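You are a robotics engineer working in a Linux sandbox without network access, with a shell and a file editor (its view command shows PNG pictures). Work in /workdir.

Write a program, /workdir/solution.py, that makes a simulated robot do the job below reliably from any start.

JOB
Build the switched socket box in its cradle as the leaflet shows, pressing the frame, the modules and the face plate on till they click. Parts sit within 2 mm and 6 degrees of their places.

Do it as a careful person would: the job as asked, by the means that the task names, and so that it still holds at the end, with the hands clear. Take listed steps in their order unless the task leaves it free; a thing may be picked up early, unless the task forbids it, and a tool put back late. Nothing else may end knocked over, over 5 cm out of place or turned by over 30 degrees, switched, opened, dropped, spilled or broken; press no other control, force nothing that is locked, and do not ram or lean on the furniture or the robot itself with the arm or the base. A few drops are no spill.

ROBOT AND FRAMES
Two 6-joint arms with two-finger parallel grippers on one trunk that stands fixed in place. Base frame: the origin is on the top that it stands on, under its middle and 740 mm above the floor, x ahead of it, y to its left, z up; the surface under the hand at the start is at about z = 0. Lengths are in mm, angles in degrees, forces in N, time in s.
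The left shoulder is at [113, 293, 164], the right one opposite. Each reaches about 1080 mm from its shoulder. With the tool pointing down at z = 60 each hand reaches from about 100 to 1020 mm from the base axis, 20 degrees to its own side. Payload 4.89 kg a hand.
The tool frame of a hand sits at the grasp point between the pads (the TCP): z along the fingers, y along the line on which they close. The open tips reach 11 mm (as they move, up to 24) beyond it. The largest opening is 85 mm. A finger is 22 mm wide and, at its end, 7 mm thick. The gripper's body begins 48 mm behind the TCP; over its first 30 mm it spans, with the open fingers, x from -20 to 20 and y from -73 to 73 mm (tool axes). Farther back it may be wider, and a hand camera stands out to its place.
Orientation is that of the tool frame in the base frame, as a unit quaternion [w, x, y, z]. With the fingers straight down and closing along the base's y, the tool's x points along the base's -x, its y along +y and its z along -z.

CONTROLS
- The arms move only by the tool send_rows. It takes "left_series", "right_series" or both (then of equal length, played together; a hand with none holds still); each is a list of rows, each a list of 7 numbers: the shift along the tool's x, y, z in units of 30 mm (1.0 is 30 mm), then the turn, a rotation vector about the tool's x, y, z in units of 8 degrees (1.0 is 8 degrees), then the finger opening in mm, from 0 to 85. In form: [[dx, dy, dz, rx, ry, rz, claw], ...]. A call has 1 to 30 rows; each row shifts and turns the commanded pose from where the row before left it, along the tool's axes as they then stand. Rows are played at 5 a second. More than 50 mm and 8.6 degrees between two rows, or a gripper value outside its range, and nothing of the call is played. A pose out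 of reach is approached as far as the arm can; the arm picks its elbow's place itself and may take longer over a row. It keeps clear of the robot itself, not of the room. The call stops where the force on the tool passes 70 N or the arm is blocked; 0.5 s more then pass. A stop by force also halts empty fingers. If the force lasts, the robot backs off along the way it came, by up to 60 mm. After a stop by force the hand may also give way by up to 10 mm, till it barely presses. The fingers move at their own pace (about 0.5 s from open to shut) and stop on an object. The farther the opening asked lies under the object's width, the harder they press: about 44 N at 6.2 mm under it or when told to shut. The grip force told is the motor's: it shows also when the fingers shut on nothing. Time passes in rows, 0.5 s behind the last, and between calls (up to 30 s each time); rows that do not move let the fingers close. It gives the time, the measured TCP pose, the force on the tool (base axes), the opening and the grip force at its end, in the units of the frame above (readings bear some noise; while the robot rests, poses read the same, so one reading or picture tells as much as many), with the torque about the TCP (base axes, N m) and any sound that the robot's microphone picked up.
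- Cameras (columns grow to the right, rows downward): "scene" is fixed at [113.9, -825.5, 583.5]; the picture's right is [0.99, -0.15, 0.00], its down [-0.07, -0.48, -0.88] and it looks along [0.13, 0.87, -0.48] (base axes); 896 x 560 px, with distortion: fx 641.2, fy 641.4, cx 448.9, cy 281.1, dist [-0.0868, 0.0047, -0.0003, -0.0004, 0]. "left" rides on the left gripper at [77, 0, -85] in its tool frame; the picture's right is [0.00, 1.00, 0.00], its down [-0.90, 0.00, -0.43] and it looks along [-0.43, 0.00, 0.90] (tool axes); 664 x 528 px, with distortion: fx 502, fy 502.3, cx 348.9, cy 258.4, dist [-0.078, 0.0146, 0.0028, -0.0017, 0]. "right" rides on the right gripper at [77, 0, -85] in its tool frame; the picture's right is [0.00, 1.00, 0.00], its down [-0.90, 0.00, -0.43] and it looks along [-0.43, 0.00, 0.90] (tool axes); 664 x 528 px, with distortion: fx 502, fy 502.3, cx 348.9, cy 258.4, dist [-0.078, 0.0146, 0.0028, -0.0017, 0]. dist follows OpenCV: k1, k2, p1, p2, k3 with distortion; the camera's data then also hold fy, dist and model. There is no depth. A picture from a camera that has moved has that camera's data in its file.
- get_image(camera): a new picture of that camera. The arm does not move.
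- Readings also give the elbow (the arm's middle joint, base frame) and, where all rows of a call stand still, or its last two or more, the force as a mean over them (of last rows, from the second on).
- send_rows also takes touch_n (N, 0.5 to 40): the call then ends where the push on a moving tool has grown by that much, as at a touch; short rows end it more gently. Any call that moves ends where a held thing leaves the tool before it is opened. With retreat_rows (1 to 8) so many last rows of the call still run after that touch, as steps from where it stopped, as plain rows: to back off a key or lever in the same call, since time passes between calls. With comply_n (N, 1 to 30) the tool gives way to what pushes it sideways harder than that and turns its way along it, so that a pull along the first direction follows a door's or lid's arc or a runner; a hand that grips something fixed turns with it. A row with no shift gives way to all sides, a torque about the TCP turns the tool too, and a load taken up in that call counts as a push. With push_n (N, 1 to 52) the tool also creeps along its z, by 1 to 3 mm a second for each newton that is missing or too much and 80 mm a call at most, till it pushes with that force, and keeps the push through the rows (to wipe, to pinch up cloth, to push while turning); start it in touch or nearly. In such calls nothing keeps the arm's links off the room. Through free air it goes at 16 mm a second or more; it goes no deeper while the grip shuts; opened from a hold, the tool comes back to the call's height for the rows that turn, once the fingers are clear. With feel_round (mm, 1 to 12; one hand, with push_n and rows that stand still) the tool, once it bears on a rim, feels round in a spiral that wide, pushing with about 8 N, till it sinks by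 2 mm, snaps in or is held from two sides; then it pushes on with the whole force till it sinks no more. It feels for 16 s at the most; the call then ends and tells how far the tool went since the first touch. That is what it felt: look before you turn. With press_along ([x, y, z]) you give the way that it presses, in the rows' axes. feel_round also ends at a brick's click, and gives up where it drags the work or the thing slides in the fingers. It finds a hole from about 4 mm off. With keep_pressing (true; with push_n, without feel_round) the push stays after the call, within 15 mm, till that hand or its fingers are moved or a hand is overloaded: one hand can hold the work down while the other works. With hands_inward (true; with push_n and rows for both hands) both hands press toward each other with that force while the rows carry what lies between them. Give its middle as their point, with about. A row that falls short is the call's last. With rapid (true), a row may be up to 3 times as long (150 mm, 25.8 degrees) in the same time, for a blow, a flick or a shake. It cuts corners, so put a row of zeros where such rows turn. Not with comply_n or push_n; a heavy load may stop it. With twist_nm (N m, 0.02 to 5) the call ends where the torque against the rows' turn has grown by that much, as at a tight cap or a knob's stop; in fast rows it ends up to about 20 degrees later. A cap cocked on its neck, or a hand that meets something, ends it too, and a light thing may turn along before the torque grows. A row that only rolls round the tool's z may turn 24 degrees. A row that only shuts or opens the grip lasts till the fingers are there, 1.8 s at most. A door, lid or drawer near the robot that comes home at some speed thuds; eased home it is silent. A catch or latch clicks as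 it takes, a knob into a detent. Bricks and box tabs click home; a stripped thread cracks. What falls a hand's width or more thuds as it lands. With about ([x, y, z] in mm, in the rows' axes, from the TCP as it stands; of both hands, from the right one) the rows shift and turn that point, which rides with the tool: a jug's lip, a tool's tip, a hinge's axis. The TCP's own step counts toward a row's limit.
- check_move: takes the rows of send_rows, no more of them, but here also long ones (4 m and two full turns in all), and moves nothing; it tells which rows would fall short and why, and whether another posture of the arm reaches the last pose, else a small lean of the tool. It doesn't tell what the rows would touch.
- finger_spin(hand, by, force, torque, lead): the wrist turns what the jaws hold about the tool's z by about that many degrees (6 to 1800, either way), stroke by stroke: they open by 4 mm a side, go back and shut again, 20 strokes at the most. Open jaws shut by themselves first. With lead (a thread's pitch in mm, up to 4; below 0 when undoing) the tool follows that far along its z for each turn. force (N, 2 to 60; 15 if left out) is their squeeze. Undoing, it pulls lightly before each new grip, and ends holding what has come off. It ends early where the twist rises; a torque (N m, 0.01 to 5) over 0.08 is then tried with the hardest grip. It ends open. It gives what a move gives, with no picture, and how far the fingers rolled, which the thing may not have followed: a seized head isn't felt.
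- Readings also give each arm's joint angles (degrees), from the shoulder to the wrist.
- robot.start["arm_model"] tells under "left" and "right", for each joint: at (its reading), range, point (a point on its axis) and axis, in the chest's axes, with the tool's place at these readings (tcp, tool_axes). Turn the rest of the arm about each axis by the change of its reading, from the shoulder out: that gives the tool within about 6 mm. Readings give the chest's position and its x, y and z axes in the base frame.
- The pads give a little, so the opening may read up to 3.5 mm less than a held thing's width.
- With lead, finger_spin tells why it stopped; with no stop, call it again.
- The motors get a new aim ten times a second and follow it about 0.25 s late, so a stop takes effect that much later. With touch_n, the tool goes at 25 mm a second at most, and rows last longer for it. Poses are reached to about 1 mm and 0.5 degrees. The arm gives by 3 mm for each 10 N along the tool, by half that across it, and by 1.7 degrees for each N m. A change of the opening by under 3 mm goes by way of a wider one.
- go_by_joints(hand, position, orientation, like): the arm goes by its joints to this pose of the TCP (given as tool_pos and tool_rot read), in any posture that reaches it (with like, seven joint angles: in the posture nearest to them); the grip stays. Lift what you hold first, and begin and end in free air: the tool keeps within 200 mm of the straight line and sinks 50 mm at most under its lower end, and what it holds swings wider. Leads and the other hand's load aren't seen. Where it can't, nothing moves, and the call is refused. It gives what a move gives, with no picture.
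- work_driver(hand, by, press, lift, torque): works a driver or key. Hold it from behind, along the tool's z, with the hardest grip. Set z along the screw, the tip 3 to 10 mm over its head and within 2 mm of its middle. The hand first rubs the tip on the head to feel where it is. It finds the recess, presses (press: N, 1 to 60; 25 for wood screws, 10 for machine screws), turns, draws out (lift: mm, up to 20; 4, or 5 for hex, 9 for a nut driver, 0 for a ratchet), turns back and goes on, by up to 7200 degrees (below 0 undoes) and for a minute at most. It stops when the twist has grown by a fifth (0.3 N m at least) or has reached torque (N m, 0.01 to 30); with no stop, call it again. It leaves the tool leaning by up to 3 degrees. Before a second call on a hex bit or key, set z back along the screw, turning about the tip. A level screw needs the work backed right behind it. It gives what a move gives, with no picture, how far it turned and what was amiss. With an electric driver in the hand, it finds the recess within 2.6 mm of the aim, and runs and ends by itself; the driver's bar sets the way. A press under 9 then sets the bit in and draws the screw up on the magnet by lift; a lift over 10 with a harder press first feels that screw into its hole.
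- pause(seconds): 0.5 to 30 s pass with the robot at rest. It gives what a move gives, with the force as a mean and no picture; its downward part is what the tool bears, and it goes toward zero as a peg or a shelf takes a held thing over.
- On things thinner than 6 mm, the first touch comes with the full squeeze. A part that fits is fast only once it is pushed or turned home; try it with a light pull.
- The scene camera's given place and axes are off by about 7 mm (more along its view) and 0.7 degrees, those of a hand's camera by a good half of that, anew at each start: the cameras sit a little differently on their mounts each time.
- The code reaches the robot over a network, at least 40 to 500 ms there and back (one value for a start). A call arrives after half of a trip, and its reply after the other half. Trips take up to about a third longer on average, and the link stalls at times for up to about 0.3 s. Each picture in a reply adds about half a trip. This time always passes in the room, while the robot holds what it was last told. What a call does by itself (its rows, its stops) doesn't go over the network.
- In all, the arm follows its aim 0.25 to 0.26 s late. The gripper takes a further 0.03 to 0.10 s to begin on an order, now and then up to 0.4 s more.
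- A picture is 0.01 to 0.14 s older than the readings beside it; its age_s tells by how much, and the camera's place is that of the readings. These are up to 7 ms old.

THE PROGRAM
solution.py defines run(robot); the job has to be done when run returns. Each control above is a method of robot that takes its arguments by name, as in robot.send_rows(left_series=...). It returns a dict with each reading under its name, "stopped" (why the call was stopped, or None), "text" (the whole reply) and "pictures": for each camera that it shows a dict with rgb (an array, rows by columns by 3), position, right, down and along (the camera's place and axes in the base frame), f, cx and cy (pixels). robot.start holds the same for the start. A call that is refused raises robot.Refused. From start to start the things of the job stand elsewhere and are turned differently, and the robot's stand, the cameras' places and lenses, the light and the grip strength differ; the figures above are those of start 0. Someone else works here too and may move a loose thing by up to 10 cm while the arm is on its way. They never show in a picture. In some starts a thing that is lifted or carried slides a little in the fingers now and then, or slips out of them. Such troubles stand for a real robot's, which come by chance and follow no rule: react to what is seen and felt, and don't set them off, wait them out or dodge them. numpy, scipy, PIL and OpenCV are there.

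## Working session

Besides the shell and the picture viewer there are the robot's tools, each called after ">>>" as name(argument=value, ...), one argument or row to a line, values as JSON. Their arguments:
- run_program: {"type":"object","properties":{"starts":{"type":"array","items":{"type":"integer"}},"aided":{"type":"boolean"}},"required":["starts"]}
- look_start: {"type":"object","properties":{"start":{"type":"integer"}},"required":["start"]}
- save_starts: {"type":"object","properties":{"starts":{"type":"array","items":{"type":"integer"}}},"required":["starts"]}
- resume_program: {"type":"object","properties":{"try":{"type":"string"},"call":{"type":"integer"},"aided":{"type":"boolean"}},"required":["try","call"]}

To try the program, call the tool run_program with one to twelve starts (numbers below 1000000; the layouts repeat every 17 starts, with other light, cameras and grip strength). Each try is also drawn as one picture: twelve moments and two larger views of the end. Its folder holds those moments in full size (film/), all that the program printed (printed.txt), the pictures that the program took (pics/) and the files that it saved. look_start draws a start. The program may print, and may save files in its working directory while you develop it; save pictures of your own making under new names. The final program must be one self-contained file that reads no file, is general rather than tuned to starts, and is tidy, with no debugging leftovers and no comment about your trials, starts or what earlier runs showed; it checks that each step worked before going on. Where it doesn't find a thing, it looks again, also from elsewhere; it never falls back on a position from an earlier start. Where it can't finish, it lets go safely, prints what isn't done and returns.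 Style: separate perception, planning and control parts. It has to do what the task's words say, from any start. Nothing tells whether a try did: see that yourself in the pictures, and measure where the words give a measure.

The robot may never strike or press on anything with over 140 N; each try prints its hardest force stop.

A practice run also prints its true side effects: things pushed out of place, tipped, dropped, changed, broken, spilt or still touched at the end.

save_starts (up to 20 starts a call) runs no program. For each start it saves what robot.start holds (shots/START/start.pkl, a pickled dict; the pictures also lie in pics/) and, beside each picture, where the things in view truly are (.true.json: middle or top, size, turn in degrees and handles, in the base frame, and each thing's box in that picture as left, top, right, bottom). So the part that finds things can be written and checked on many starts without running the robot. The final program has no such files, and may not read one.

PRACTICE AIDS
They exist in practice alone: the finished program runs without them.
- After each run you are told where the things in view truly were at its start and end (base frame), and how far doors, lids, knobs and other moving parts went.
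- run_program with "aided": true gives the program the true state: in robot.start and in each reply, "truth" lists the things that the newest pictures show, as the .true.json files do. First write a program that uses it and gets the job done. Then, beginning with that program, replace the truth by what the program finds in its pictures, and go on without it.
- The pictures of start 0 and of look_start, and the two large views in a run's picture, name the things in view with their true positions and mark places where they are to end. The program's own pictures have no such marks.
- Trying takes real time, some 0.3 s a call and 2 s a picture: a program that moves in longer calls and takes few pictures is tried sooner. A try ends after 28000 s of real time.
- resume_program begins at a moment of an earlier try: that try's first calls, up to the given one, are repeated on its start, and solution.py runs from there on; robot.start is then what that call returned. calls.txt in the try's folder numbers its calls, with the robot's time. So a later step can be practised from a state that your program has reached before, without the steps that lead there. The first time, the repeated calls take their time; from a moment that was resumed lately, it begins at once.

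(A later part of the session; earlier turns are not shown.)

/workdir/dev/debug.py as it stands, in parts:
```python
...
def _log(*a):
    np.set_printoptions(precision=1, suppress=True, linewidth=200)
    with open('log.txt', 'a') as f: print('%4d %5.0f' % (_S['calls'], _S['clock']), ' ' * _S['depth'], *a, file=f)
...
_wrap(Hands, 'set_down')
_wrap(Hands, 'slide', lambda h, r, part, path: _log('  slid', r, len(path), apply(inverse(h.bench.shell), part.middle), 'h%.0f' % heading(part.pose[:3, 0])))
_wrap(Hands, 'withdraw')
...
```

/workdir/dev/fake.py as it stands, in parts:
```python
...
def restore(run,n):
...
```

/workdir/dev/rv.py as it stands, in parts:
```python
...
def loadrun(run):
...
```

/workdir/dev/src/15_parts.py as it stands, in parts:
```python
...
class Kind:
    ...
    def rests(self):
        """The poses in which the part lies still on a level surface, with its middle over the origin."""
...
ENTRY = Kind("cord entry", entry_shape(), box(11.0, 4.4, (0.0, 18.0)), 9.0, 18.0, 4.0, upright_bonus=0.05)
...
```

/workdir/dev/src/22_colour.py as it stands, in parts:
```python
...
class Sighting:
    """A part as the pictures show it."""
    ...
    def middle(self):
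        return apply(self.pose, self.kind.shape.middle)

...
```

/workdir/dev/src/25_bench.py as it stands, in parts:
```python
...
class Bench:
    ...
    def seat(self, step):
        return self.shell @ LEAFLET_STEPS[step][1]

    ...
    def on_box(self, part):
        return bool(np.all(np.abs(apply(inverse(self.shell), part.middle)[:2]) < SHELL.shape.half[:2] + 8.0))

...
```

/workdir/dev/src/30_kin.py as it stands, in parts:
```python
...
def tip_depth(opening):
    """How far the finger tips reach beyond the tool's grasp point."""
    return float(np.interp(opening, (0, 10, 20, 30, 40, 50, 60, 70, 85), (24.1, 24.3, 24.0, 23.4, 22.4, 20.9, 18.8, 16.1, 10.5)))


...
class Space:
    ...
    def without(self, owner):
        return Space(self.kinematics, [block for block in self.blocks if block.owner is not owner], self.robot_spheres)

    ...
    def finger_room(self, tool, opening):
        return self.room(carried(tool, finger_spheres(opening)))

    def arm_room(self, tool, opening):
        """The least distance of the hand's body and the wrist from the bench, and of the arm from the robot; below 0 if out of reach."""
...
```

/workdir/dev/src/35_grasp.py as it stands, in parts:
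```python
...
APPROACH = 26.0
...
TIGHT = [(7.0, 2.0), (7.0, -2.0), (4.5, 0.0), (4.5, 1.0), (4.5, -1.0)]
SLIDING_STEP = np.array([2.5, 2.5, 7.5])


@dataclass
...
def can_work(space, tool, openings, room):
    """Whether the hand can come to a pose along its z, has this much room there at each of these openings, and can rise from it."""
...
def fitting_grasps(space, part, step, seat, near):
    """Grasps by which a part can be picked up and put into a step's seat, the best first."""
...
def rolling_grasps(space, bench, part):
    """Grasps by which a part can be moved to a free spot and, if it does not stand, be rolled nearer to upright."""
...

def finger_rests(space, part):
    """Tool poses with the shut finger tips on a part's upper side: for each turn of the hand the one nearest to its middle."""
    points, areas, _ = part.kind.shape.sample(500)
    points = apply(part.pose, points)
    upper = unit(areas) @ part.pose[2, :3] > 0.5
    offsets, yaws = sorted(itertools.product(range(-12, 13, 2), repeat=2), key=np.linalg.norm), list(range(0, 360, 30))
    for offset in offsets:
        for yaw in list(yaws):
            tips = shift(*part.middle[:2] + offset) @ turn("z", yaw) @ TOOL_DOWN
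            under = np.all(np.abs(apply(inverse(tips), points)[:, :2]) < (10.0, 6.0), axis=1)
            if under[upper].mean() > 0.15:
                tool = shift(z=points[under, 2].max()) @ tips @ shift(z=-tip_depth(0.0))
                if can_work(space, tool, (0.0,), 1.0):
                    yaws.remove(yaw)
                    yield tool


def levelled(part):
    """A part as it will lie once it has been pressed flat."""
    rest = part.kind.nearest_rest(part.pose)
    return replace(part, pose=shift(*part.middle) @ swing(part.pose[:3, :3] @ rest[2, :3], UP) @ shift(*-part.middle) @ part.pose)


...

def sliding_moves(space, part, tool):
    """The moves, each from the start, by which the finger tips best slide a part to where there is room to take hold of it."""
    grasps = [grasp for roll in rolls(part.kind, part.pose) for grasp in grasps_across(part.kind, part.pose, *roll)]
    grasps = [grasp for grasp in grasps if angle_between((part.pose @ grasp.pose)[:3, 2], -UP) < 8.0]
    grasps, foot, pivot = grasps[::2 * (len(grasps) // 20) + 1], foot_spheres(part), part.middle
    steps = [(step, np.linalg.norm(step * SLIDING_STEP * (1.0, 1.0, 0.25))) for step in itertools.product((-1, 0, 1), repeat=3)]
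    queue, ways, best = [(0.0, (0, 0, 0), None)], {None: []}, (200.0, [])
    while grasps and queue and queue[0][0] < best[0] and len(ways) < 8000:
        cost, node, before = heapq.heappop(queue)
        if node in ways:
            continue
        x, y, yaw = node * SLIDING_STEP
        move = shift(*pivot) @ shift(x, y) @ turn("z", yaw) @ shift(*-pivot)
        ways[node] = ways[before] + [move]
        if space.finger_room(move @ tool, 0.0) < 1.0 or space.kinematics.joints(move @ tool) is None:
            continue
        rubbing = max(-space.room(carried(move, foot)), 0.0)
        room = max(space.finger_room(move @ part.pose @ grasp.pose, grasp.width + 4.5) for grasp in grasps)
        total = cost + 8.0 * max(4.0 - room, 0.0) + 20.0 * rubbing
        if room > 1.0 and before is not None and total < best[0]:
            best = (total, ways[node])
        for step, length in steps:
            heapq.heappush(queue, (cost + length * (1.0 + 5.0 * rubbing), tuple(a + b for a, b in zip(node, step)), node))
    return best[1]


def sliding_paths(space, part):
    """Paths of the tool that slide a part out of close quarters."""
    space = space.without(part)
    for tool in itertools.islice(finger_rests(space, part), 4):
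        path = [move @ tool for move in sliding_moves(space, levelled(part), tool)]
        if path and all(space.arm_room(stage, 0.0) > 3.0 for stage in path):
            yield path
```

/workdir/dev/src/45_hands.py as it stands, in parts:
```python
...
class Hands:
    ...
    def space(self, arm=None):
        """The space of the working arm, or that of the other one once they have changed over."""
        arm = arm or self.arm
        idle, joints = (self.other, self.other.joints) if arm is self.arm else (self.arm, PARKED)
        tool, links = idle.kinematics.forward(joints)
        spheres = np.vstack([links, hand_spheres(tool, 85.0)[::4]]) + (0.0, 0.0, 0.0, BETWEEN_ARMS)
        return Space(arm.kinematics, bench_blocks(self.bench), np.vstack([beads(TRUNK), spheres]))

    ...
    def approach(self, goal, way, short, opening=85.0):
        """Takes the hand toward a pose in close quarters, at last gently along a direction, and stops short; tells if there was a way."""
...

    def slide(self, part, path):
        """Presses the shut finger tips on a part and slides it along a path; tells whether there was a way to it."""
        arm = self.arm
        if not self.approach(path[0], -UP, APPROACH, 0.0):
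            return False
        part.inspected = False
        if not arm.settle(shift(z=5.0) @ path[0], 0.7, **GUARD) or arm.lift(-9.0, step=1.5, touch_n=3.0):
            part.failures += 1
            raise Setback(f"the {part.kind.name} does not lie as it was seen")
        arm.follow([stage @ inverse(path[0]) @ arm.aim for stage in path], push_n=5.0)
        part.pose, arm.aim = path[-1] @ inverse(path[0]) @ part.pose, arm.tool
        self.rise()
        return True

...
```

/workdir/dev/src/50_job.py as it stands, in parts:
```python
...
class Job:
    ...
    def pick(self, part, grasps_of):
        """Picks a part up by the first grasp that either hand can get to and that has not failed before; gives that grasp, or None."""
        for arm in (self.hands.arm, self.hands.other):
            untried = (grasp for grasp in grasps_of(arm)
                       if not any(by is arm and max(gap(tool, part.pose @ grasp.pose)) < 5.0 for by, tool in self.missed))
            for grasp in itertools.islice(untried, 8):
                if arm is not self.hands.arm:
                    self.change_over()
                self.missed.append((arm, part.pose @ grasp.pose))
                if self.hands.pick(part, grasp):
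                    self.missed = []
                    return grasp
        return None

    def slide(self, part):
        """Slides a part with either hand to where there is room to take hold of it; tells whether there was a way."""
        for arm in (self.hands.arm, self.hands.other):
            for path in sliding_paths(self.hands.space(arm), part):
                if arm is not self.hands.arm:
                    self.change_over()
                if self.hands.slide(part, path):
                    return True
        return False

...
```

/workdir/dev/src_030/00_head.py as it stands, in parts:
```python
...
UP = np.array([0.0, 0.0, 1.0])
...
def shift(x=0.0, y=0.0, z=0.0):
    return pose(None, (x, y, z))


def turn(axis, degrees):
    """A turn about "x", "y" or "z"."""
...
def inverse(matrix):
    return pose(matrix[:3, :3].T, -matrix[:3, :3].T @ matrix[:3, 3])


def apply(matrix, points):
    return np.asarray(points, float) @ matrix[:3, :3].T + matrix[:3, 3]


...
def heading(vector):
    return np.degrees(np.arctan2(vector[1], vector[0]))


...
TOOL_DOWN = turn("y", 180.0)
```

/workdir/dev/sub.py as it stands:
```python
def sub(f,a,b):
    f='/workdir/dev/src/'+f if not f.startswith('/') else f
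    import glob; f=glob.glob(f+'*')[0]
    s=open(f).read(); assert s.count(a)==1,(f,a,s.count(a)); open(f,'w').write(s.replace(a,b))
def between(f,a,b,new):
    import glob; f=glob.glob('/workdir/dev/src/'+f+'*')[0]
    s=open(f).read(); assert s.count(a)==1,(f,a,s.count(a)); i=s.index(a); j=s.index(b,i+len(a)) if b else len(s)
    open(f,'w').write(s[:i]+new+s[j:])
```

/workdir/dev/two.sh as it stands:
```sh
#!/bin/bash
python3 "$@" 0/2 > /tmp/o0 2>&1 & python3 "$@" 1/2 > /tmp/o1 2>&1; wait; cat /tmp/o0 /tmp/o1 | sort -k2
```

>>> run_program(
  starts=[501,502,503,504,505,506,507,508,509,510],
  aided=true,
)

```text
start 501: the program ran to its end; ended at 612 s after 356 calls; force stops 0; side effects: none; picture: runs/034_start501/film.png
truly, at the start (base frame, mm): green terminal block middle [449.0, 60.0, 8.0], turned -92.0 degrees; black cord entry middle [196.0, 171.0, 9.0], turned 12.0 degrees; black cord entry middle [226.0, -56.0, 18.0], turned 25.0 degrees; grey mounting frame middle [355.0, 165.0, 23.0], turned -90.0 degrees; outlet module middle [465.0, -6.0, 14.0], turned -97.0 degrees; red switch module middle [393.0, 26.0, 24.0], turned 134.0 degrees; red switch module middle [348.0, -343.0, 15.0], turned -135.0 degrees; outlet module middle [422.0, -240.0, 23.0], turned -150.0 degrees; face plate middle [420.0, -139.0, 17.0], turned -16.0 degrees; socket leaflet middle [618.0, -4.0, 133.0], turned -90.0 degrees; blue lead plug middle [543.0, -480.0, 8.0], turned 179.0 degrees; blue connector middle [540.0, -520.0, 7.0], turned 180.0 degrees; blue lead middle [387.0, -500.0, 3.0]; green lead plug middle [523.0, -560.0, 8.0], turned 180.0 degrees; green connector middle [520.0, -600.0, 7.0], turned 169.0 degrees; green lead middle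 [367.0, -580.0, 3.0]
truly, at the end (base frame, mm): green terminal block middle [290.0, -28.0, 20.0], turned -90.0 degrees; black cord entry middle [259.0, 1.0, 30.0], turned 90.0 degrees; black cord entry middle [259.0, -55.0, 30.0], turned 90.0 degrees; grey mounting frame middle [357.0, 163.0, 23.0], turned -90.0 degrees; outlet module middle [466.0, -5.0, 14.0], turned -89.0 degrees; red switch module middle [395.0, 24.0, 24.0], turned 135.0 degrees; red switch module middle [348.0, -343.0, 15.0], turned -135.0 degrees; outlet module middle [424.0, -242.0, 23.0], turned -150.0 degrees; face plate middle [422.0, -141.0, 17.0], turned -16.0 degrees; socket back shell middle [288.0, -28.0, 27.0], turned -90.0 degrees; socket work board middle [333.0, -28.0, 10.0], turned -90.0 degrees
Setback: the cord entry has slipped out of the fingers.
Setback: the cord entry is not in its place.
Setback: the cord entry has slipped out of the fingers.
Setback: the cord entry is not in its place.
Setback: the cord entry has slipped out of the fingers.
Setback: the cord entry is not in its place.
Not fitted: frame, switch, switch, outlet, outlet, face plate.

start 502: the program ran to its end; ended at 392 s after 256 calls; force stops 0; side effects: none; picture: runs/034_start502/film.png
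truly, at the start (base frame, mm): green terminal block middle [202.0, -134.0, 8.0], turned 159.0 degrees; black cord entry middle [407.0, 49.0, 18.0], turned 15.0 degrees; black cord entry middle [332.0, 287.0, 9.0], turned 133.0 degrees; grey mounting frame middle [355.0, 165.0, 23.0], turned -90.0 degrees; outlet module middle [192.0, 185.0, 10.0], turned 136.0 degrees; red switch module middle [345.0, -341.0, 15.0], turned -175.0 degrees; red switch module middle [240.0, -338.0, 15.0], turned -31.0 degrees; outlet module middle [189.0, -274.0, 14.0], turned 161.0 degrees; face plate middle [400.0, -241.0, 17.0], turned -152.0 degrees; socket leaflet middle [605.0, 37.0, 133.0], turned -88.0 degrees; blue lead plug middle [543.0, -480.0, 8.0], turned 179.0 degrees; blue connector middle [540.0, -520.0, 7.0], turned 180.0 degrees; green lead plug middle [523.0, -560.0, 8.0], turned 180.0 degrees; blue lead middle [387.0, -500.0, 3.0]; green connector middle [520.0, -600.0, 7.0], turned 169.0 degrees; socket work board middle [330.0, -25.0, 10.0], turned -90.0 degrees
truly, at the end (base frame, mm): green terminal block middle [288.0, -26.0, 20.0], turned 89.0 degrees; black cord entry middle [258.0, 2.0, 30.0], turned 90.0 degrees; black cord entry middle [257.0, -54.0, 30.0], turned -91.0 degrees; grey mounting frame middle [355.0, 165.0, 23.0], turned -90.0 degrees; outlet module middle [192.0, 185.0, 10.0], turned 136.0 degrees; red switch module middle [345.0, -341.0, 15.0], turned -175.0 degrees; red switch module middle [240.0, -338.0, 15.0], turned -31.0 degrees; outlet module middle [189.0, -274.0, 14.0], turned 161.0 degrees; face plate middle [401.0, -241.0, 17.0], turned -152.0 degrees; socket back shell middle [286.0, -26.0, 27.0], turned -90.0 degrees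; socket work board middle [331.0, -26.0, 10.0], turned -90.0 degrees
Setback: the cord entry has slipped out of the fingers.
Setback: the cord entry is not in its place.
Setback: the cord entry no longer lies where it was seen.
Setback: the cord entry has slipped out of the fingers.
Setback: the cord entry is not in its place.
Not fitted: frame, switch, switch, outlet, outlet, face plate.

start 503: the program ran to its end; ended at 667 s after 384 calls; force stops 0; side effects: none; picture: runs/034_start503/film.png
truly, at the start (base frame, mm): green terminal block middle [354.0, 94.0, 7.0], turned -110.0 degrees; black cord entry middle [21.0, -112.0, 9.0], turned 152.0 degrees; grey mounting frame middle [255.0, 165.0, 23.0], turned -90.0 degrees; outlet module middle [0.0, -220.0, 14.0], turned 94.0 degrees; red switch module middle [131.0, 94.0, 24.0], turned -161.0 degrees; red switch module middle [296.0, 19.0, 24.0], turned 170.0 degrees; outlet module middle [327.0, -162.0, 23.0], turned 89.0 degrees; face plate middle [299.0, -243.0, 17.0], turned 28.0 degrees; socket leaflet middle [511.0, -18.0, 133.0], turned -91.0 degrees; red connector middle [440.0, 430.0, 7.0], turned -179.0 degrees; blue lead plug middle [443.0, -480.0, 8.0], turned 179.0 degrees; red lead plug middle [443.0, 470.0, 8.0], turned -178.0 degrees; blue connector middle [440.0, -520.0, 7.0], turned 180.0 degrees; green lead plug middle [423.0, -560.0, 8.0], turned 180.0 degrees; blue lead middle [287.0, -500.0, 3.0]
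truly, at the end (base frame, mm): green terminal block middle [186.0, -25.0, 20.0], turned 90.0 degrees; black cord entry middle [155.0, 4.0, 30.0], turned 90.0 degrees; black cord entry middle [203.0, -32.0, 19.0], turned 90.0 degrees; grey mounting frame middle [255.0, 165.0, 23.0], turned -90.0 degrees; outlet module middle [0.0, -220.0, 14.0], turned 94.0 degrees; red switch module middle [131.0, 94.0, 24.0], turned -161.0 degrees; red switch module middle [311.0, -52.0, 24.0], turned 169.0 degrees; outlet module middle [327.0, -162.0, 23.0], turned 89.0 degrees; face plate middle [299.0, -243.0, 17.0], turned 28.0 degrees; socket back shell middle [185.0, -25.0, 27.0], turned -90.0 degrees; socket work board middle [230.0, -25.0, 10.0], turned -90.0 degrees; socket leaflet middle [511.0, -18.0, 133.0], turned -91.0 degrees
Setback: the terminal block no longer lies where it was seen.
Setback: the fingers met something at the terminal block.
Setback: the terminal block no longer lies where it was seen.
Setback: the cord entry has slipped out of the fingers.
Setback: the cord entry is not in its place.
Setback: the cord entry has slipped out of the fingers.
Setback: the cord entry is not in its place.
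Setback: there is no way to take hold of the cord entry.
Setback: there is no way to take hold of the cord entry.
Setback: there is no way to take hold of the cord entry.
Setback: there is no way to take hold of the cord entry.
Setback: there is no way to take hold of the cord entry.
Setback: there is no way to take hold of the cord entry.
Setback: there is no way to take hold of the cord entry.
Setback: there is no way to take hold of the cord entry.
Setback: there is no way to take hold of the cord entry.
Setback: there is no way to take hold of the cord entry.
Not fitted: cord entry, frame, switch, switch, outlet, outlet, face plate.

start 504: the program ran to its end; ended at 515 s after 309 calls; force stops 0; side effects: none; picture: runs/034_start504/film.png
truly, at the start (base frame, mm): green terminal block middle [394.0, 13.0, 13.0], turned -130.0 degrees; black cord entry middle [143.0, 53.0, 9.0], turned -144.0 degrees; black cord entry middle [320.0, 20.0, 18.0], turned 109.0 degrees; grey mounting frame middle [305.0, 215.0, 23.0], turned -90.0 degrees; outlet module middle [139.0, -86.0, 10.0], turned -14.0 degrees; red switch module middle [373.0, 79.0, 24.0], turned -103.0 degrees; red switch module middle [270.0, -275.0, 15.0], turned 91.0 degrees; outlet module middle [300.0, 91.0, 23.0], turned -14.0 degrees; face plate middle [337.0, -131.0, 17.0], turned 78.0 degrees; socket leaflet middle [552.0, -41.0, 133.0], turned -86.0 degrees; blue lead plug middle [493.0, -430.0, 8.0], turned 179.0 degrees; blue connector middle [490.0, -470.0, 7.0], turned 180.0 degrees; green lead plug middle [473.0, -510.0, 8.0], turned 180.0 degrees; green connector middle [470.0, -550.0, 7.0], turned 169.0 degrees; black lead plug middle [533.0, -615.0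, 8.0], turned 180.0 degrees; blue lead middle [337.0, -450.0, 3.0]
truly, at the end (base frame, mm): green terminal block middle [237.0, 24.0, 20.0], turned 91.0 degrees; black cord entry middle [207.0, 52.0, 30.0], turned 90.0 degrees; black cord entry middle [207.0, -3.0, 30.0], turned -90.0 degrees; grey mounting frame middle [305.0, 215.0, 23.0], turned -90.0 degrees; outlet module middle [139.0, -86.0, 10.0], turned -14.0 degrees; red switch module middle [373.0, 79.0, 24.0], turned -103.0 degrees; red switch module middle [270.0, -275.0, 15.0], turned 91.0 degrees; outlet module middle [300.0, 91.0, 23.0], turned -14.0 degrees; face plate middle [337.0, -131.0, 17.0], turned 78.0 degrees; socket back shell middle [235.0, 25.0, 27.0], turned -90.0 degrees; socket work board middle [280.0, 25.0, 10.0], turned -90.0 degrees
Setback: the cord entry has slipped out of the fingers.
Setback: the cord entry is not in its place.
Setback: the cord entry has slipped out of the fingers.
Setback: the cord entry is not in its place.
Not fitted: frame, switch, switch, outlet, outlet, face plate.

start 505: the program ran to its end; ended at 818 s after 378 calls; force stops 0; side effects: none; picture: runs/034_start505/film.png
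truly, at the start (base frame, mm): green terminal block middle [136.0, -18.0, 8.0], turned 122.0 degrees; black cord entry middle [363.0, 46.0, 18.0], turned 94.0 degrees; black cord entry middle [292.0, 193.0, 18.0], turned -11.0 degrees; grey mounting frame middle [305.0, 115.0, 23.0], turned -90.0 degrees; outlet module middle [225.0, 19.0, 23.0], turned -142.0 degrees; red switch module middle [142.0, -241.0, 10.0], turned 179.0 degrees; red switch module middle [312.0, -97.0, 24.0], turned 119.0 degrees; outlet module middle [419.0, -65.0, 10.0], turned 25.0 degrees; face plate middle [290.0, -322.0, 17.0], turned 93.0 degrees; socket leaflet middle [555.0, -83.0, 133.0], turned -94.0 degrees; blue lead plug middle [493.0, -530.0, 8.0], turned 179.0 degrees; blue connector middle [490.0, -570.0, 7.0], turned 180.0 degrees; green lead plug middle [473.0, -610.0, 8.0], turned 180.0 degrees; blue lead middle [337.0, -550.0, 3.0]; green connector middle [470.0, -650.0, 7.0], turned 169.0 degrees
truly, at the end (base frame, mm): green terminal block middle [239.0, -77.0, 20.0], turned 90.0 degrees; black cord entry middle [208.0, -49.0, 30.0], turned 90.0 degrees; black cord entry middle [208.0, -105.0, 30.0], turned 90.0 degrees; grey mounting frame middle [306.0, 114.0, 23.0], turned -90.0 degrees; outlet module middle [226.0, 17.0, 23.0], turned -142.0 degrees; red switch module middle [142.0, -241.0, 10.0], turned 179.0 degrees; red switch module middle [313.0, -98.0, 24.0], turned 119.0 degrees; outlet module middle [419.0, -65.0, 10.0], turned 25.0 degrees; face plate middle [292.0, -323.0, 17.0], turned 93.0 degrees; socket back shell middle [237.0, -77.0, 27.0], turned -90.0 degrees; socket work board middle [281.0, -76.0, 10.0], turned -90.0 degrees; socket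 leaflet middle [555.0, -83.0, 133.0], turned -94.0 degrees
Setback: the cord entry has slipped out of the fingers.
Setback: the cord entry is not in its place.
Setback: the cord entry does not lie as it was seen.
Setback: the cord entry has slipped out of the fingers.
Setback: the cord entry is not in its place.
Not fitted: frame, switch, switch, outlet, outlet, face plate.

start 506: the program ran to its end; ended at 966 s after 548 calls; force stops 0; side effects: none; picture: runs/034_start506/film.png
truly, at the start (base frame, mm): green terminal block middle [369.0, 4.0, 17.0], turned -103.0 degrees; black cord entry middle [306.0, 235.0, 9.0], turned -17.0 degrees; black cord entry middle [184.0, -53.0, 9.0], turned 153.0 degrees; grey mounting frame middle [355.0, 115.0, 23.0], turned -90.0 degrees; outlet module middle [430.0, -296.0, 23.0], turned 123.0 degrees; red switch module middle [174.0, -291.0, 15.0], turned -75.0 degrees; red switch module middle [318.0, -393.0, 15.0], turned 134.0 degrees; outlet module middle [111.0, -107.0, 14.0], turned 53.0 degrees; face plate middle [393.0, -153.0, 17.0], turned 102.0 degrees; socket leaflet middle [607.0, -41.0, 133.0], turned -89.0 degrees; green lead plug middle [523.0, -610.0, 8.0], turned 180.0 degrees; blue lead middle [387.0, -550.0, 3.0]; blue connector middle [540.0, -570.0, 7.0], turned 180.0 degrees; green lead middle [367.0, -630.0, 3.0]; blue lead plug middle [543.0, -530.0, 8.0], turned 179.0 degrees; green connector middle [520.0, -650.0, 7.0], turned 169.0 degrees
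truly, at the end (base frame, mm): green terminal block middle [287.0, -75.0, 20.0], turned -90.0 degrees; black cord entry middle [256.0, -47.0, 30.0], turned -90.0 degrees; black cord entry middle [256.0, -103.0, 30.0], turned 90.0 degrees; grey mounting frame middle [355.0, 115.0, 23.0], turned -90.0 degrees; outlet module middle [430.0, -296.0, 23.0], turned 123.0 degrees; red switch module middle [174.0, -291.0, 15.0], turned -75.0 degrees; red switch module middle [318.0, -393.0, 15.0], turned 134.0 degrees; outlet module middle [111.0, -107.0, 14.0], turned 53.0 degrees; face plate middle [393.0, -153.0, 17.0], turned 102.0 degrees; socket back shell middle [285.0, -75.0, 27.0], turned -90.0 degrees; socket work board middle [330.0, -75.0, 10.0], turned -90.0 degrees
Setback: the terminal block has slipped out of the fingers.
Setback: the terminal block is not in its place.
Setback: the cord entry has slipped out of the fingers.
Setback: the cord entry is not in its place.
Setback: the cord entry has slipped out of the fingers.
Setback: the cord entry is not in its place.
Setback: the cord entry has slipped out of the fingers.
Setback: the cord entry is not in its place.
Not fitted: frame, switch, switch, outlet, outlet, face plate.

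start 507: the program ran to its end; ended at 339 s after 221 calls; force stops 0; side effects: none; picture: runs/034_start507/film.png
truly, at the start (base frame, mm): green terminal block middle [324.0, -218.0, 17.0], turned -11.0 degrees; black cord entry middle [193.0, 250.0, 9.0], turned -139.0 degrees; black cord entry middle [205.0, 336.0, 9.0], turned -7.0 degrees; grey mounting frame middle [355.0, 165.0, 23.0], turned -90.0 degrees; red switch module middle [197.0, -190.0, 15.0], turned -134.0 degrees; red switch module middle [374.0, -153.0, 24.0], turned -88.0 degrees; outlet module middle [313.0, -293.0, 23.0], turned 132.0 degrees; face plate middle [386.0, -298.0, 17.0], turned 90.0 degrees; socket leaflet middle [607.0, -66.0, 133.0], turned -94.0 degrees; blue connector middle [540.0, -520.0, 7.0], turned 180.0 degrees; blue lead plug middle [543.0, -480.0, 8.0], turned 179.0 degrees; green lead plug middle [523.0, -560.0, 8.0], turned 180.0 degrees; green connector middle [520.0, -600.0, 7.0], turned 169.0 degrees; black lead plug middle [583.0, -665.0, 8.0], turned 180.0 degrees; socket work board middle [330.0, -25.0, 10.0], turned -90.0 degrees; black connector middle [580.0, -705.0, 7.0], turned 169.0 degrees
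truly, at the end (base frame, mm): green terminal block middle [288.0, -24.0, 20.0], turned 90.0 degrees; black cord entry middle [257.0, -52.0, 30.0], turned -90.0 degrees; black cord entry middle [257.0, 4.0, 30.0], turned -90.0 degrees; grey mounting frame middle [355.0, 165.0, 23.0], turned -90.0 degrees; outlet module middle [206.0, -320.0, 14.0], turned 138.0 degrees; red switch module middle [197.0, -190.0, 15.0], turned -134.0 degrees; red switch module middle [374.0, -153.0, 24.0], turned -88.0 degrees; outlet module middle [313.0, -293.0, 23.0], turned 132.0 degrees; face plate middle [386.0, -298.0, 17.0], turned 90.0 degrees; socket back shell middle [285.0, -24.0, 27.0], turned -90.0 degrees; socket work board middle [330.0, -25.0, 10.0], turned -90.0 degrees
Setback: the cord entry has slipped out of the fingers.
Setback: the cord entry is not in its place.
Setback: the cord entry has slipped out of the fingers.
Setback: the cord entry is not in its place.
Not fitted: frame, switch, switch, outlet, outlet, face plate.

start 508: the program ran to its end; ended at 647 s after 350 calls; force stops 0; side effects: none; picture: runs/034_start508/film.png
truly, at the start (base frame, mm): green terminal block middle [247.0, 226.0, 17.0], turned -179.0 degrees; black cord entry middle [99.0, 132.0, 9.0], turned 87.0 degrees; black cord entry middle [376.0, 164.0, 18.0], turned -28.0 degrees; grey mounting frame middle [305.0, 215.0, 23.0], turned -90.0 degrees; outlet module middle [400.0, 41.0, 18.0], turned -104.0 degrees; red switch module middle [75.0, -127.0, 15.0], turned 47.0 degrees; red switch module middle [311.0, 55.0, 24.0], turned 95.0 degrees; outlet module middle [228.0, -367.0, 14.0], turned 60.0 degrees; face plate middle [374.0, -63.0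, 17.0], turned -112.0 degrees; socket leaflet middle [564.0, 143.0, 133.0], turned -89.0 degrees; red connector middle [490.0, 480.0, 7.0], turned -179.0 degrees; red lead plug middle [493.0, 520.0, 8.0], turned -178.0 degrees; red lead middle [337.0, 501.0, 3.0]; yellow connector middle [470.0, 555.0, 7.0], turned 172.0 degrees; yellow lead plug middle [473.0, 595.0, 8.0], turned 180.0 degrees; socket work board middle [280.0, 25.0, 10.0], turned -90.0 degrees
truly, at the end (base frame, mm): green terminal block middle [238.0, 25.0, 20.0], turned 90.0 degrees; black cord entry middle [207.0, -4.0, 30.0], turned -90.0 degrees; black cord entry middle [207.0, 53.0, 30.0], turned 90.0 degrees; grey mounting frame middle [306.0, 215.0, 23.0], turned -90.0 degrees; outlet module middle [401.0, 40.0, 18.0], turned -104.0 degrees; red switch module middle [75.0, -127.0, 15.0], turned 47.0 degrees; red switch module middle [311.0, 55.0, 24.0], turned 95.0 degrees; outlet module middle [228.0, -367.0, 14.0], turned 60.0 degrees; face plate middle [374.0, -63.0, 17.0], turned -112.0 degrees; socket back shell middle [236.0, 25.0, 27.0], turned -90.0 degrees; socket work board middle [280.0, 25.0, 10.0], turned -90.0 degrees
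Setback: the cord entry has slipped out of the fingers.
Setback: the cord entry is not in its place.
Setback: the fingers met something at the cord entry.
Setback: the cord entry has slipped out of the fingers.
Setback: the cord entry is not in its place.
Setback: the fingers met something at the cord entry.
Not fitted: frame, switch, switch, outlet, outlet, face plate.

start 509: the program ran to its end; ended at 969 s after 414 calls; force stops 0; side effects: none; picture: runs/034_start509/film.png
truly, at the start (base frame, mm): green terminal block middle [137.0, -214.0, 8.0], turned -160.0 degrees; black cord entry middle [282.0, 154.0, 18.0], turned 158.0 degrees; black cord entry middle [139.0, -130.0, 9.0], turned -4.0 degrees; grey mounting frame middle [305.0, 65.0, 23.0], turned -90.0 degrees; outlet module middle [372.0, -220.0, 23.0], turned -65.0 degrees; red switch module middle [329.0, -46.0, 24.0], turned -26.0 degrees; red switch module middle [339.0, -141.0, 24.0], turned -112.0 degrees; outlet module middle [404.0, -142.0, 14.0], turned -151.0 degrees; face plate middle [346.0, -408.0, 16.0], turned -59.0 degrees; blue lead middle [337.0, -600.0, 3.0]; blue lead plug middle [493.0, -580.0, 8.0], turned 179.0 degrees; green lead middle [317.0, -680.0, 3.0]; socket leaflet middle [564.0, -126.0, 133.0], turned -91.0 degrees; blue connector middle [490.0, -620.0, 7.0], turned 180.0 degrees; green lead plug middle [473.0, -660.0, 8.0], turned 180.0 degrees; green connector middle [470.0, -700.0, 7.0], turned 169.0 degrees
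truly, at the end (base frame, mm): green terminal block middle [237.0, -125.0, 20.0], turned -91.0 degrees; black cord entry middle [206.0, -97.0, 30.0], turned -90.0 degrees; black cord entry middle [206.0, -153.0, 30.0], turned 90.0 degrees; outlet module middle [372.0, -220.0, 23.0], turned -65.0 degrees; red switch module middle [329.0, -46.0, 24.0], turned -26.0 degrees; red switch module middle [339.0, -141.0, 24.0], turned -112.0 degrees; outlet module middle [404.0, -142.0, 14.0], turned -151.0 degrees; face plate middle [346.0, -408.0, 16.0], turned -59.0 degrees; folded blue t-shirt middle [57.0, -870.0, 31.0], turned -89.0 degrees; socket back shell middle [235.0, -125.0, 27.0], turned -90.0 degrees; folded blue t-shirt middle [60.0, -866.0, 10.0], turned -91.0 degrees; socket work board middle [280.0, -125.0, 10.0], turned -90.0 degrees; red lead middle [337.0, 351.0, 3.0]
Setback: the cord entry has slipped out of the fingers.
Setback: the cord entry is not in its place.
Setback: the fingers met something at the cord entry.
Setback: the cord entry has slipped out of the fingers.
Setback: the cord entry is not in its place.
Setback: the fingers met something at the cord entry.
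Setback: the cord entry no longer lies where it was seen.
Not fitted: frame, switch, switch, outlet, outlet, face plate.

start 510: the program ran to its end; ended at 1040 s after 516 calls; force stops 0; side effects: none; picture: runs/034_start510/film.png
truly, at the start (base frame, mm): green terminal block middle [108.0, 264.0, 8.0], turned -95.0 degrees; black cord entry middle [322.0, 173.0, 18.0], turned -129.0 degrees; black cord entry middle [453.0, 136.0, 9.0], turned -30.0 degrees; grey mounting frame middle [355.0, 265.0, 23.0], turned -90.0 degrees; outlet module middle [141.0, 143.0, 14.0], turned -153.0 degrees; red switch module middle [359.0, -88.0, 24.0], turned -9.0 degrees; red switch module middle [187.0, 182.0, 10.0], turned -56.0 degrees; outlet module middle [424.0, -44.0, 23.0], turned 52.0 degrees; face plate middle [313.0, -287.0, 8.0], turned 7.0 degrees; socket leaflet middle [600.0, 70.0, 133.0], turned -86.0 degrees; red connector middle [540.0, 530.0, 7.0], turned -179.0 degrees; red lead plug middle [543.0, 570.0, 8.0], turned -178.0 degrees; yellow connector middle [520.0, 605.0, 7.0], turned 172.0 degrees; socket work board middle [330.0, 75.0, 10.0], turned -90.0 degrees; yellow lead plug middle [523.0, 645.0, 8.0], turned 180.0 degrees; socket back shell middle [285.0, 75.0, 27.0], turned -90.0 degrees
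truly, at the end (base frame, mm): green terminal block middle [287.0, 74.0, 20.0], turned -90.0 degrees; black cord entry middle [256.0, 46.0, 30.0], turned -90.0 degrees; black cord entry middle [257.0, 102.0, 30.0], turned 90.0 degrees; grey mounting frame middle [355.0, 265.0, 23.0], turned -90.0 degrees; outlet module middle [141.0, 143.0, 14.0], turned -153.0 degrees; red switch module middle [359.0, -88.0, 24.0], turned -8.0 degrees; red switch module middle [187.0, 182.0, 10.0], turned -56.0 degrees; outlet module middle [424.0, -44.0, 23.0], turned 52.0 degrees; face plate middle [313.0, -287.0, 8.0], turned 7.0 degrees; socket back shell middle [285.0, 74.0, 27.0], turned -90.0 degrees; socket work board middle [330.0, 75.0, 10.0], turned -90.0 degrees
Setback: the cord entry has slipped out of the fingers.
Setback: the cord entry is not in its place.
Setback: the cord entry has slipped out of the fingers.
Setback: the cord entry is not in its place.
Setback: the cord entry does not come to stand upright.
Setback: the cord entry does not come to stand upright.
Not fitted: frame, switch, switch, outlet, outlet, face plate.
```

```bash
cd /workdir/dev; n=$(grep "DROP 2" ../runs/034_start503/log.txt | awk '{print $1}'); ./L 034_start503 $n 9999 | head -14 | cut -c1-140; echo; n=$(grep "DROP 2" ../runs/034_start510/log.txt | awk '{print $1}'); ./L 034_start510 $n 9999 | grep -E "examined|slid |pick |lay_" | head -40 | cut -c1-120; echo; python3 - <<'E'
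from rv import *
R=loadrun('034_start501'); last=None
for n,x in R.items():
    for t in x['truth']:
        if 'board' in t['name'] and t['centre']!=last: last=t['centre']; print(n,last,end='; ')
E
```

```text
 275 386 DROP 2 [ 4.2 7.1 45. ]
 277 389 SETBACK Setback('the entry has slipped out of the fingers')
 280 394 sought None
 280 394 secure 2
 286 400 shell V286 q0.78 P[184.4 -24.7 8.9] h-90.0
 286 400 state 2 [V283 V286] ASTRAY <entry [156. -53. 30.] t0 c-0.58 e0.20 s1.0> <entry [155. -52. 39.] t5 c-0.56 e0.22 s1.0> [ 0.4 0.7 0.3 
 286 400 SETBACK Setback('the entry is not in its place')
 286 400 fetch 2
 286 400 inspect <entry [205. -32. 17.] t90 c0.82 e0.95 s1.0>
 292 409 examined [V289 V292] <entry [203. -32. 18.] t90 c0.85 e0.57 s1.0 I>h88.9 T[-0.5 0.3 -1.2] yaw90 tilt102
 292 409 SETBACK Setback('there is no way to take hold of the entry')
 292 409 fetch 2
 292 409 inspect <entry [165. 29. 21.] t0 c0.29 e0.25 s0.7>
 298 429 examined [V295 V298] <entry [204. 29. 21.] t0 c0.35 e0.24 s0.9>h90.4 T[48.7 25.4 -9.1] yaw90 tilt1

 214 285 examined [V210 V214] <entry [275. 103. 19.] t88 c0.69 e0.71 s1.0 I>h104.5 T[ 0.7 -0.3 -0. ] yaw104 tilt90
 220 329 slid True 6 [-29.8 1.6 9.9] h89
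 226 333 examined [V223 V226] <entry [303. 127. 21.] t0 c0.23 e0.45 s0.9>h54.4 T[27.2 23.8 2.1] yaw101 tilt90 <entry [27
 235 370 slid True 27 [-30.3 0.7 8.4] h-69
 241 375 examined [V238 V241] <entry [303. 127. 21.] t0 c0.23 e0.45 s0.9>h54.4 T[24.2 21.8 3.1] yaw72 tilt87 <entry [279
 247 398 slid True 5 [-31.9 0.9 8.8] h98
 253 402 examined [V250 V253] <entry [303. 127. 21.] t0 c0.23 e0.45 s0.9>h54.4 T[22.2 21.8 3.1] yaw77 tilt88 <entry [281
 259 440 slid True 7 [-29.8 -9.9 9.2] h39
 265 446 examined [V262 V265] <entry [303. 127. 21.] t0 c0.23 e0.45 s0.9>h54.4 T[24.2 21.8 3.1] yaw74 tilt87 <entry [279
 271 484 slid True 5 [-29.3 1.3 9.5] h90
 277 489 examined [V274 V277] <entry [281. 105. 18.] t89 c0.74 e0.73 s1.0 I>h76.1 T[-0.5 0.7 0.4] yaw76 tilt88
 283 530 slid True 8 [-29.4 -7.6 9.3] h39
 289 535 examined [V286 V289] <entry [280. 105. 18.] t85 c0.77 e0.66 s0.9 I>h70.5 T[ 0.2 0. -0.3] yaw70 tilt87
 295 558 slid True 8 [-29.7 -10.4 8.6] h41
 301 564 examined [V298 V301] <entry [278. 105. 19.] t87 c0.75 e0.74 s1.0 I>h70.5 T[ 0. -0.1 0.7] yaw71 tilt87
 308 600 slid True 5 [-29.6 -10.1 9.6] h41
 314 605 examined [V311 V314] <entry [278. 105. 17.] t85 c0.76 e0.70 s1.0 I>h69.1 T[ 0. 0.3 -0.8] yaw69 tilt86
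 321 629 slid True 6 [-30. -10.1 8.1] h39
 327 634 examined [V324 V327] <entry [279. 106. 19.] t84 c0.70 e0.88 s1.0 I>h58.9 T[-0.2 0.1 0.9] yaw59 tilt85
 333 672 slid True 4 [-28.2 -6.8 9.8] h36
 339 676 examined [V336 V339] <entry [280. 106. 18.] t85 c0.76 e0.80 s1.0 I>h52.2 T[0.1 0.1 0.1] yaw52 tilt84
 346 700 slid True 4 [-30.8 -5.5 9. ] h30
 352 704 examined [V349 V352] <entry [280. 106. 19.] t85 c0.76 e0.78 s1.0 I>h49.6 T[-0.3 -0.2 0.6] yaw50 tilt84
 360 742 slid True 3 [-28. -5.9 9.5] h35
 366 747 examined [V363 V366] <entry [281. 105. 18.] t84 c0.76 e0.72 s1.0 I>h41.8 T[-0.5 0.2 0.5] yaw42 tilt83
 375 772 slid True 2 [-29.8 -7.5 9.4] h34
 381 777 examined [V378 V381] <entry [280. 105. 18.] t80 c0.77 e0.81 s1.0 I>h39.8 T[0.1 0.1 0.4] yaw41 tilt83
 388 801 slid True 2 [-29.8 -8. 9.3] h40
 394 805 examined [V391 V394] <entry [280. 105. 18.] t81 c0.79 e0.76 s1.0 I>h39.6 T[-0.1 -0. 0.5] yaw40 tilt83
 403 832 slid True 2 [-27.1 -5.7 9.4] h32
 409 837 examined [V406 V409] <entry [281. 104. 18.] t83 c0.73 e0.60 s0.9 I>h38.0 T[ 0.7 -0.1 -0.8] yaw35 tilt82
 416 862 slid True 2 [-28.6 -7.4 9.1] h38
 422 867 examined [V419 V422] <entry [280. 105. 19.] t79 c0.72 e0.69 s1.0 I>h34.0 T[-0.2 0.8 -0.3] yaw34 tilt78
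 429 898 slid True 2 [-27. -5.8 9.6] h34
 435 902 examined [V432 V435] <entry [281. 104. 18.] t83 c0.74 e0.62 s0.9 I>h35.4 T[ 0.6 0. -0.6] yaw34 tilt81
 441 929 slid True 2 [-28.7 -5. 9.3] h28
 447 934 examined [V444 V447] <entry [281. 104. 19.] t79 c0.78 e0.83 s0.9 I>h29.7 T[-0.4 0.2 -0.4] yaw31 tilt81
 447 934 pick <entry [281. 104. 19.] t79 c0.78 e0.83 s0.9 I> G(w22 g26 a-1 [ 0. 23. 23.] rest[0. 1. 0.])
 457 956 lay_down P[0. 8.9 4.2] z[ 0. -1. 0.] h0.0
 470 970 examined [V467 V470] <entry [291. 180. 13.] t90 c0.84 e0.79 s1.0 I>h18.4 T[-0.1 0.2 0.3] yaw18 tilt90

8 [330.0, -25.0, 10.0]; 82 [331.0, -27.0, 10.0]; 90 [333.0, -28.0, 10.0]; 
```

```bash
cd /workdir/dev; ./L 034_start501 60 100 | cut -c1-150; cat > q5.py <<'E'
from fake import *
import lib
r,j,R=restore('034_start503',295); b=j.bench; h=j.hands
p=min(b.loose,key=lambda p:np.linalg.norm(p.middle-(203,-32,18))); print(apply(inverse(b.shell),p.middle),(inverse(b.shell)@p.pose)[:3,:3])
for arm in (h.arm,h.other):
    sp=h.space(arm).without(p); fr=list(finger_rests(sp,p)); print(arm.side,len(fr))
    for tool in fr[:4]:
        mv=sliding_moves(sp,levelled(p),tool); print(apply(inverse(b.shell),tool[:3,3]),heading(tool[:3,0]),len(mv),[round(sp.arm_room(m@tool,0.0)) for m in mv])
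    for yaw in (0,180):
      for y in (17,18,18.5,19):
        tool=b.shell@shift(7,y,14)@turn('z',yaw)@TOOL_DOWN@shift(z=-tip_depth(0.0))
        print(yaw,y,round(sp.finger_room(tool,0.0),1),round(sp.arm_room(tool,0.0),1),can_work(sp,tool,(0.0,),1.0))
E
python3 q5.py; grep -n "def finger_spheres" -B3 -A22 src/30_kin.py
```

```text
 61 78 hold V61 q0.60/0.63 in tool [-0.1 0.1 21.6] pitch-0.1 h-2.4 T[0.1 0.2 1. ] yaw-92 tilt0
 61 78 picked True right 34.1
 61 78 insert 0
 64 82 hold V64 q0.52/0.65 in tool [ 0.9 0. 20.5] pitch-0.5 h0.1 T[0.5 0.2 1.8] yaw-90 tilt0
 64 82 shell V64 q0.88 P[284.7 -25.1 9.3] h-89.9
 66 84 hold V66 q0.40/0.41 in tool [ 0.9 -0. 20.5] pitch-0.5 h0.1 T[0.5 0.5 1.6] yaw-90 tilt1
 66 84 shell V66 q0.82 P[284.7 -25. 9.3] h-89.8
 67 85 lined [-0.6 0.1 5.5 -0.1 0.2 -0.1]
 68 86 ! row 5 (right) [] [286.3, -25.2, 42.8] [-0.5, 0.6, 0.4] 34.1
 70 87 hold V70 q0.36/0.46 in tool [ 0.9 -0. 20.5] pitch-0.5 h0.0 T[1.2 0.5 1.7] yaw-90 tilt0
 70 87 shell V70 q0.86 P[284.1 -25.2 9.2] h-89.9
 70 87 lined [ 0.1 -0.4 5.5 0. 0. -0. ]
 71 89 ! row 5 (right) [] [286.3, -25.1, 42.0] [0.8, 0.3, -0.8] 34.1
 71 89 feel_for_opening
 72 94 ! row 5 (right) it sank and bears again, or is held from two sides; the com [] [287.4, -24.6, 42.1] [-1.0, 0.5, 0.2] 34.1
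 75 96 hold V75 q0.34/0.40 in tool [ 0.9 -0.1 20.5] pitch-0.5 h0.2 T[1. 0.1 1.8] yaw-90 tilt0
 75 96 shell V75 q0.81 P[285.3 -25. 9.3] h-89.9
 77 98 lined [ 0.4 0.1 5.5 -0.3 -0.1 -0.4]
 78 100 ! row 5 (right) [] [286.9, -25.0, 42.0] [-0.7, -0.3, 0.3] 34.1
 78 100 feel_for_opening
 79 105 ! row 5 (right) it sank and bears again, or is held from two sides; the com [] [288.2, -26.9, 42.0] [-0.6, -0.4, 1.1] 34.1
 82 107 hold V82 q0.35/0.53 in tool [-0.4 0.1 21.6] pitch1.5 h0.1 T[-0.7 -0.3 1.1] yaw-90 tilt1
 82 107 shell V82 q0.63 P[285.8 -25.4 9.1] z[ 0. -0. 1.] h-89.8
 83 109 lined [-0.2 0.3 6.3 -0. -0.1 -0.2]
 84 110 ! row 4 (right) [] [287.6, -25.5, 45.2] [0.2, 0.1, 1.4] 34.1
 84 110 feel_for_opening
 85 117 ! row 5 (right) it sank and bears again, or is held from two sides; the com [] [289.8, -28.5, 41.7] [0.0, -0.1, 0.5] 34.1
 85 117 let_go 8.0
 87 120 inserted False
 87 120 secure 0
 93 124 shell V93 q0.86 P[287.8 -28.3 9.1] h-89.8
 93 124 state 0 [V90 V93] SEATED <term [290. -29. 20.] t1 c0.31 e0.67 s1.0> <term [290. -29. 20.] t1 c0.31 e0.67 s1.0> [-0.1 -0.4 -0.1 -0.7 0.4 0.4] T
 93 124 fetch 1
 93 124 inspect <entry [225. -56. 18.] t0 c0.69 e0.94 s1.0>
 99 129 examined [V96 V99] <entry [229. -59. 18.] t0 c0.82 e0.83 s1.0 I>h24.5 T[-0.5 -0.2 0.3] yaw25 tilt0
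 99 129 pick <entry [229. -59. 18.] t0 c0.82 e0.83 s1.0 I> G(w9 g23 a0 [ 0. -0. 33.])
[ 7.04 18.13  8.94] [[-1.   -0.    0.02]
 [ 0.02  0.    1.  ]
 [-0.    1.   -0.  ]]
right 0
0 17 -2.8 40.0 False
0 18 -3.8 40.0 False
0 18.5 -4.3 40.0 False
0 19 -4.8 40.0 False
180 17 -2.8 40.0 False
180 18 -3.8 40.0 False
180 18.5 -4.3 40.0 False
180 19 -4.8 40.0 False
left 0
0 17 -2.8 40.0 False
0 18 -3.8 40.0 False
0 18.5 -4.3 40.0 False
0 19 -4.8 40.0 False
180 17 -2.8 40.0 False
180 18 -3.8 40.0 False
180 18.5 -4.3 40.0 False
180 19 -4.8 40.0 False
36-
37-
38-@lru_cache(maxsize=64)
39:def finger_spheres(opening):
40-    """The two fingers in the tool frame."""
41-    rows = []
42-    for x, rise in itertools.product((-8.0, -4.0, 0.0, 4.0, 8.0), (3.0, 7.0, 11.0, 16.0, 22.0, 28.0, 34.0)):
43-        rows.append((x, 3.2, rise, 3.2))
44-    for x, rise in itertools.product((-4.0, 0.0, 4.0), (8.5, 13.0, 17.5, 22.0, 26.5, 31.0)):
45-        rows.append((x, 9.4 if rise < 25.0 else 11.0, rise, 4.0))
46-    for x in (-10.0, 0.0, 10.0):
47-        rows += [(x, 11.0, 44.0, 10.0), (x, 22.0, 54.0, 10.0)]
48-    finger = np.array(rows)
49-    finger[:, 1] += opening / 2
50-    finger[:, 2] = tip_depth(opening) - finger[:, 2]
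51-    return np.vstack([finger, finger * (1, -1, 1, 1)])
52-
53-
54-HAND_SPHERES = beads([((0, -54, -62), (0, 54, -62), 21.0), ((0, 0, -95), (0, 0, -140), 42.0),
55-                      ((77, -6, -96), (77, 6, -96), 24.0), ((40, 0, -125), (85, 0, -108), 20.0),
56-                      ((-55, 0, -110), (-55, 0, -125), 25.0)], 15.0)
57-
58-
59-def hand_spheres(tool, opening):
60-    return carried(tool, np.vstack([finger_spheres(opening), HAND_SPHERES]))
61-
```

```bash
cd /workdir/dev; python3 - <<'E'
from sub import *
sub('35','''def finger_rests(space, part):
    """Tool poses with the shut finger tips on a part's upper side: for each turn of the hand the one nearest to its middle."""
''','''def finger_rests(space, part, opening):
    """Tool poses with both shut finger tips, or one open one, on top of a part: for each turn of the hand the nearest to its middle."""
    aside, thickness = (opening / 2 + 3.0, 6.0) if opening else (0.0, 12.0)
''')
sub('35','''< (10.0, 6.0), axis=1)
            if under[upper].mean() > 0.15:
                tool = shift(z=points[under, 2].max()) @ tips @ shift(z=-tip_depth(0.0))
                if can_work(space, tool, (0.0,), 1.0):''','''< (10.0, thickness / 2), axis=1)
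            if under[upper].mean() > 0.15:
                tool = shift(z=points[under, 2].max()) @ tips @ shift(0.0, aside, -tip_depth(opening))
                if can_work(space, tool, (opening,), 1.0):''')
sub('35','def sliding_moves(space, part, tool):','def sliding_moves(space, part, tool, opening):')
sub('35','space.finger_room(move @ tool, 0.0)','space.finger_room(move @ tool, opening)')
between('35','def sliding_paths',None,'''def sliding_paths(space, part, opening):
    """Paths of the tool that slide a part out of close quarters."""
    space = space.without(part)
    for tool in itertools.islice(finger_rests(space, part, opening), 4):
        path = [move @ tool for move in sliding_moves(space, levelled(part), tool, opening)]
        if path and all(space.arm_room(stage, opening) > 3.0 for stage in path):
            yield path
''')
sub('35','''SLIDING_STEP = np.array([2.5, 2.5, 7.5])
''','''SLIDING_STEP = np.array([2.5, 2.5, 7.5])
SLIDING_OPENINGS = (0.0, 40.0)
''')
sub('45','''    def slide(self, part, path):
        """Presses the shut finger tips on a part''','''    def slide(self, part, path, opening):
        """Presses the finger tips on a part''')
sub('45','self.approach(path[0], -UP, APPROACH, 0.0)','self.approach(path[0], -UP, APPROACH, opening)')
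sub('50','''        for arm in (self.hands.arm, self.hands.other):
            for path in sliding_paths(self.hands.space(arm), part):''','''        for opening, arm in itertools.product(SLIDING_OPENINGS, (self.hands.arm, self.hands.other)):
            for path in sliding_paths(self.hands.space(arm), part, opening):''')
sub('50','self.hands.slide(part, path)','self.hands.slide(part, path, opening)')
sub('/workdir/dev/debug.py',"lambda h, r, part, path: _log('  slid', r,","lambda h, r, part, path, o: _log('  slid', r, o,")
E
cat > q6.py <<'E'
from fake import *
k,n=map(int,sys.argv[1].split('/'))
r,j,R=restore('034_start503',295); b=j.bench; h=j.hands
flat=[q for q in ENTRY.rests if abs(q[2,1])>.99][0]; side=[q for q in ENTRY.rests if abs(q[2,0])>.99]; up=ENTRY.rests[0]
base=[q for q in b.loose if not b.on_box(q)]
cases=[(7,18.2,1.8,0,flat),(0,-17.5,0,0,flat),(-12,-17.5,0,0,flat),(-28,-15,0,0,flat),(35,18,0,0,flat),(20,-17,0,0,flat),(0,18,0,0,up),(0,-17,0,0,up),(46,20,0,0,up),(46,-20,0,0,up),(-35,-15,0,0,flat),(0,23,0,0,up)]
for x,y,z,yaw,rest in cases[k::n]:
    p=Sighting(ENTRY,b.shell@shift(x,y,3.1+z)@turn('z',yaw)@rest,.8,.8,1,200,True); b.loose=base+[p]; sp=h.space(); t0=time.time()
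    g=p.tilt<42 and next(fitting_grasps(sp,p,2,b.seat(2),h.arm.tool),None) is not None or next(rolling_grasps(sp,b,p),None) is not None
    out=[]
    for o in () if g else (0.,20.,40.,60.):
        path=next(sliding_paths(sp,p,o),None); out.append(path and (len(path),apply(inverse(b.shell),apply(path[-1]@inverse(path[0]),p.middle))[:2].round(),round(heading((path[-1]@inverse(path[0]))[:3,0]))))
    print('c',x,y,round(p.tilt),g,out,'%.0fs'%(time.time()-t0),flush=True)
E
time ./two.sh q6.py | sed 's/array//g'
```

```text
c -12 -17.5 90 False [None, (18, ([ 28., -22.]), -7), (22, ([33., -5.]), 60), (24, ([30.,  0.]), 0)] 28s
c -28 -15 90 False [None, None, (10, ([-28.,  -5.]), -60), (18, ([-31.,  -5.]), 120)] 55s
c -35 -15 90 False [None, None, (6, ([-28.,  -7.]), 38), None] 74s
c 0 -17 0 True [] 4s
c 0 -17.5 90 False [None, (10, ([ 18., -22.]), -22), (18, ([32., -2.]), -15), (18, ([32., -2.]), -15)] 18s
c 0 18 0 True [] 5s
c 0 23 0 False [(17, ([-32.,   3.]), 7), (6, ([10., 26.]), 22), (17, ([-32.,   5.]), -7), (17, ([-32.,   5.]), -7)] 68s
c 20 -17 90 False [(14, ([35.,  1.]), 98), (10, ([ 18., -20.]), 60), (10, ([32., -2.]), -15), (10, ([32., -2.]), -15)] 25s
c 35 18 90 False [(8, ([35.,  1.]), 0), (6, ([22., 20.]), 7), (8, ([35.,  1.]), 0), (8, ([35.,  1.]), 0)] 11s
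c 46 -20 0 False [None, (5, ([ 38., -13.]), -30), (5, ([ 38., -13.]), -30), (6, ([ 38., -13.]), -30)] 22s
c 46 20 0 False [(10, ([34.,  5.]), 0), (11, ([21.,  7.]), -15), (10, ([34.,  5.]), 0), (9, ([34.,  5.]), 0)] 43s
c 7 18.2 90 False [None, (10, ([29., 21.]), 0), (17, ([30., -2.]), -15), (17, ([30., -2.]), -15)] 15s
real	3m12.268s
user	6m2.134s
sys	0m1.964s
```

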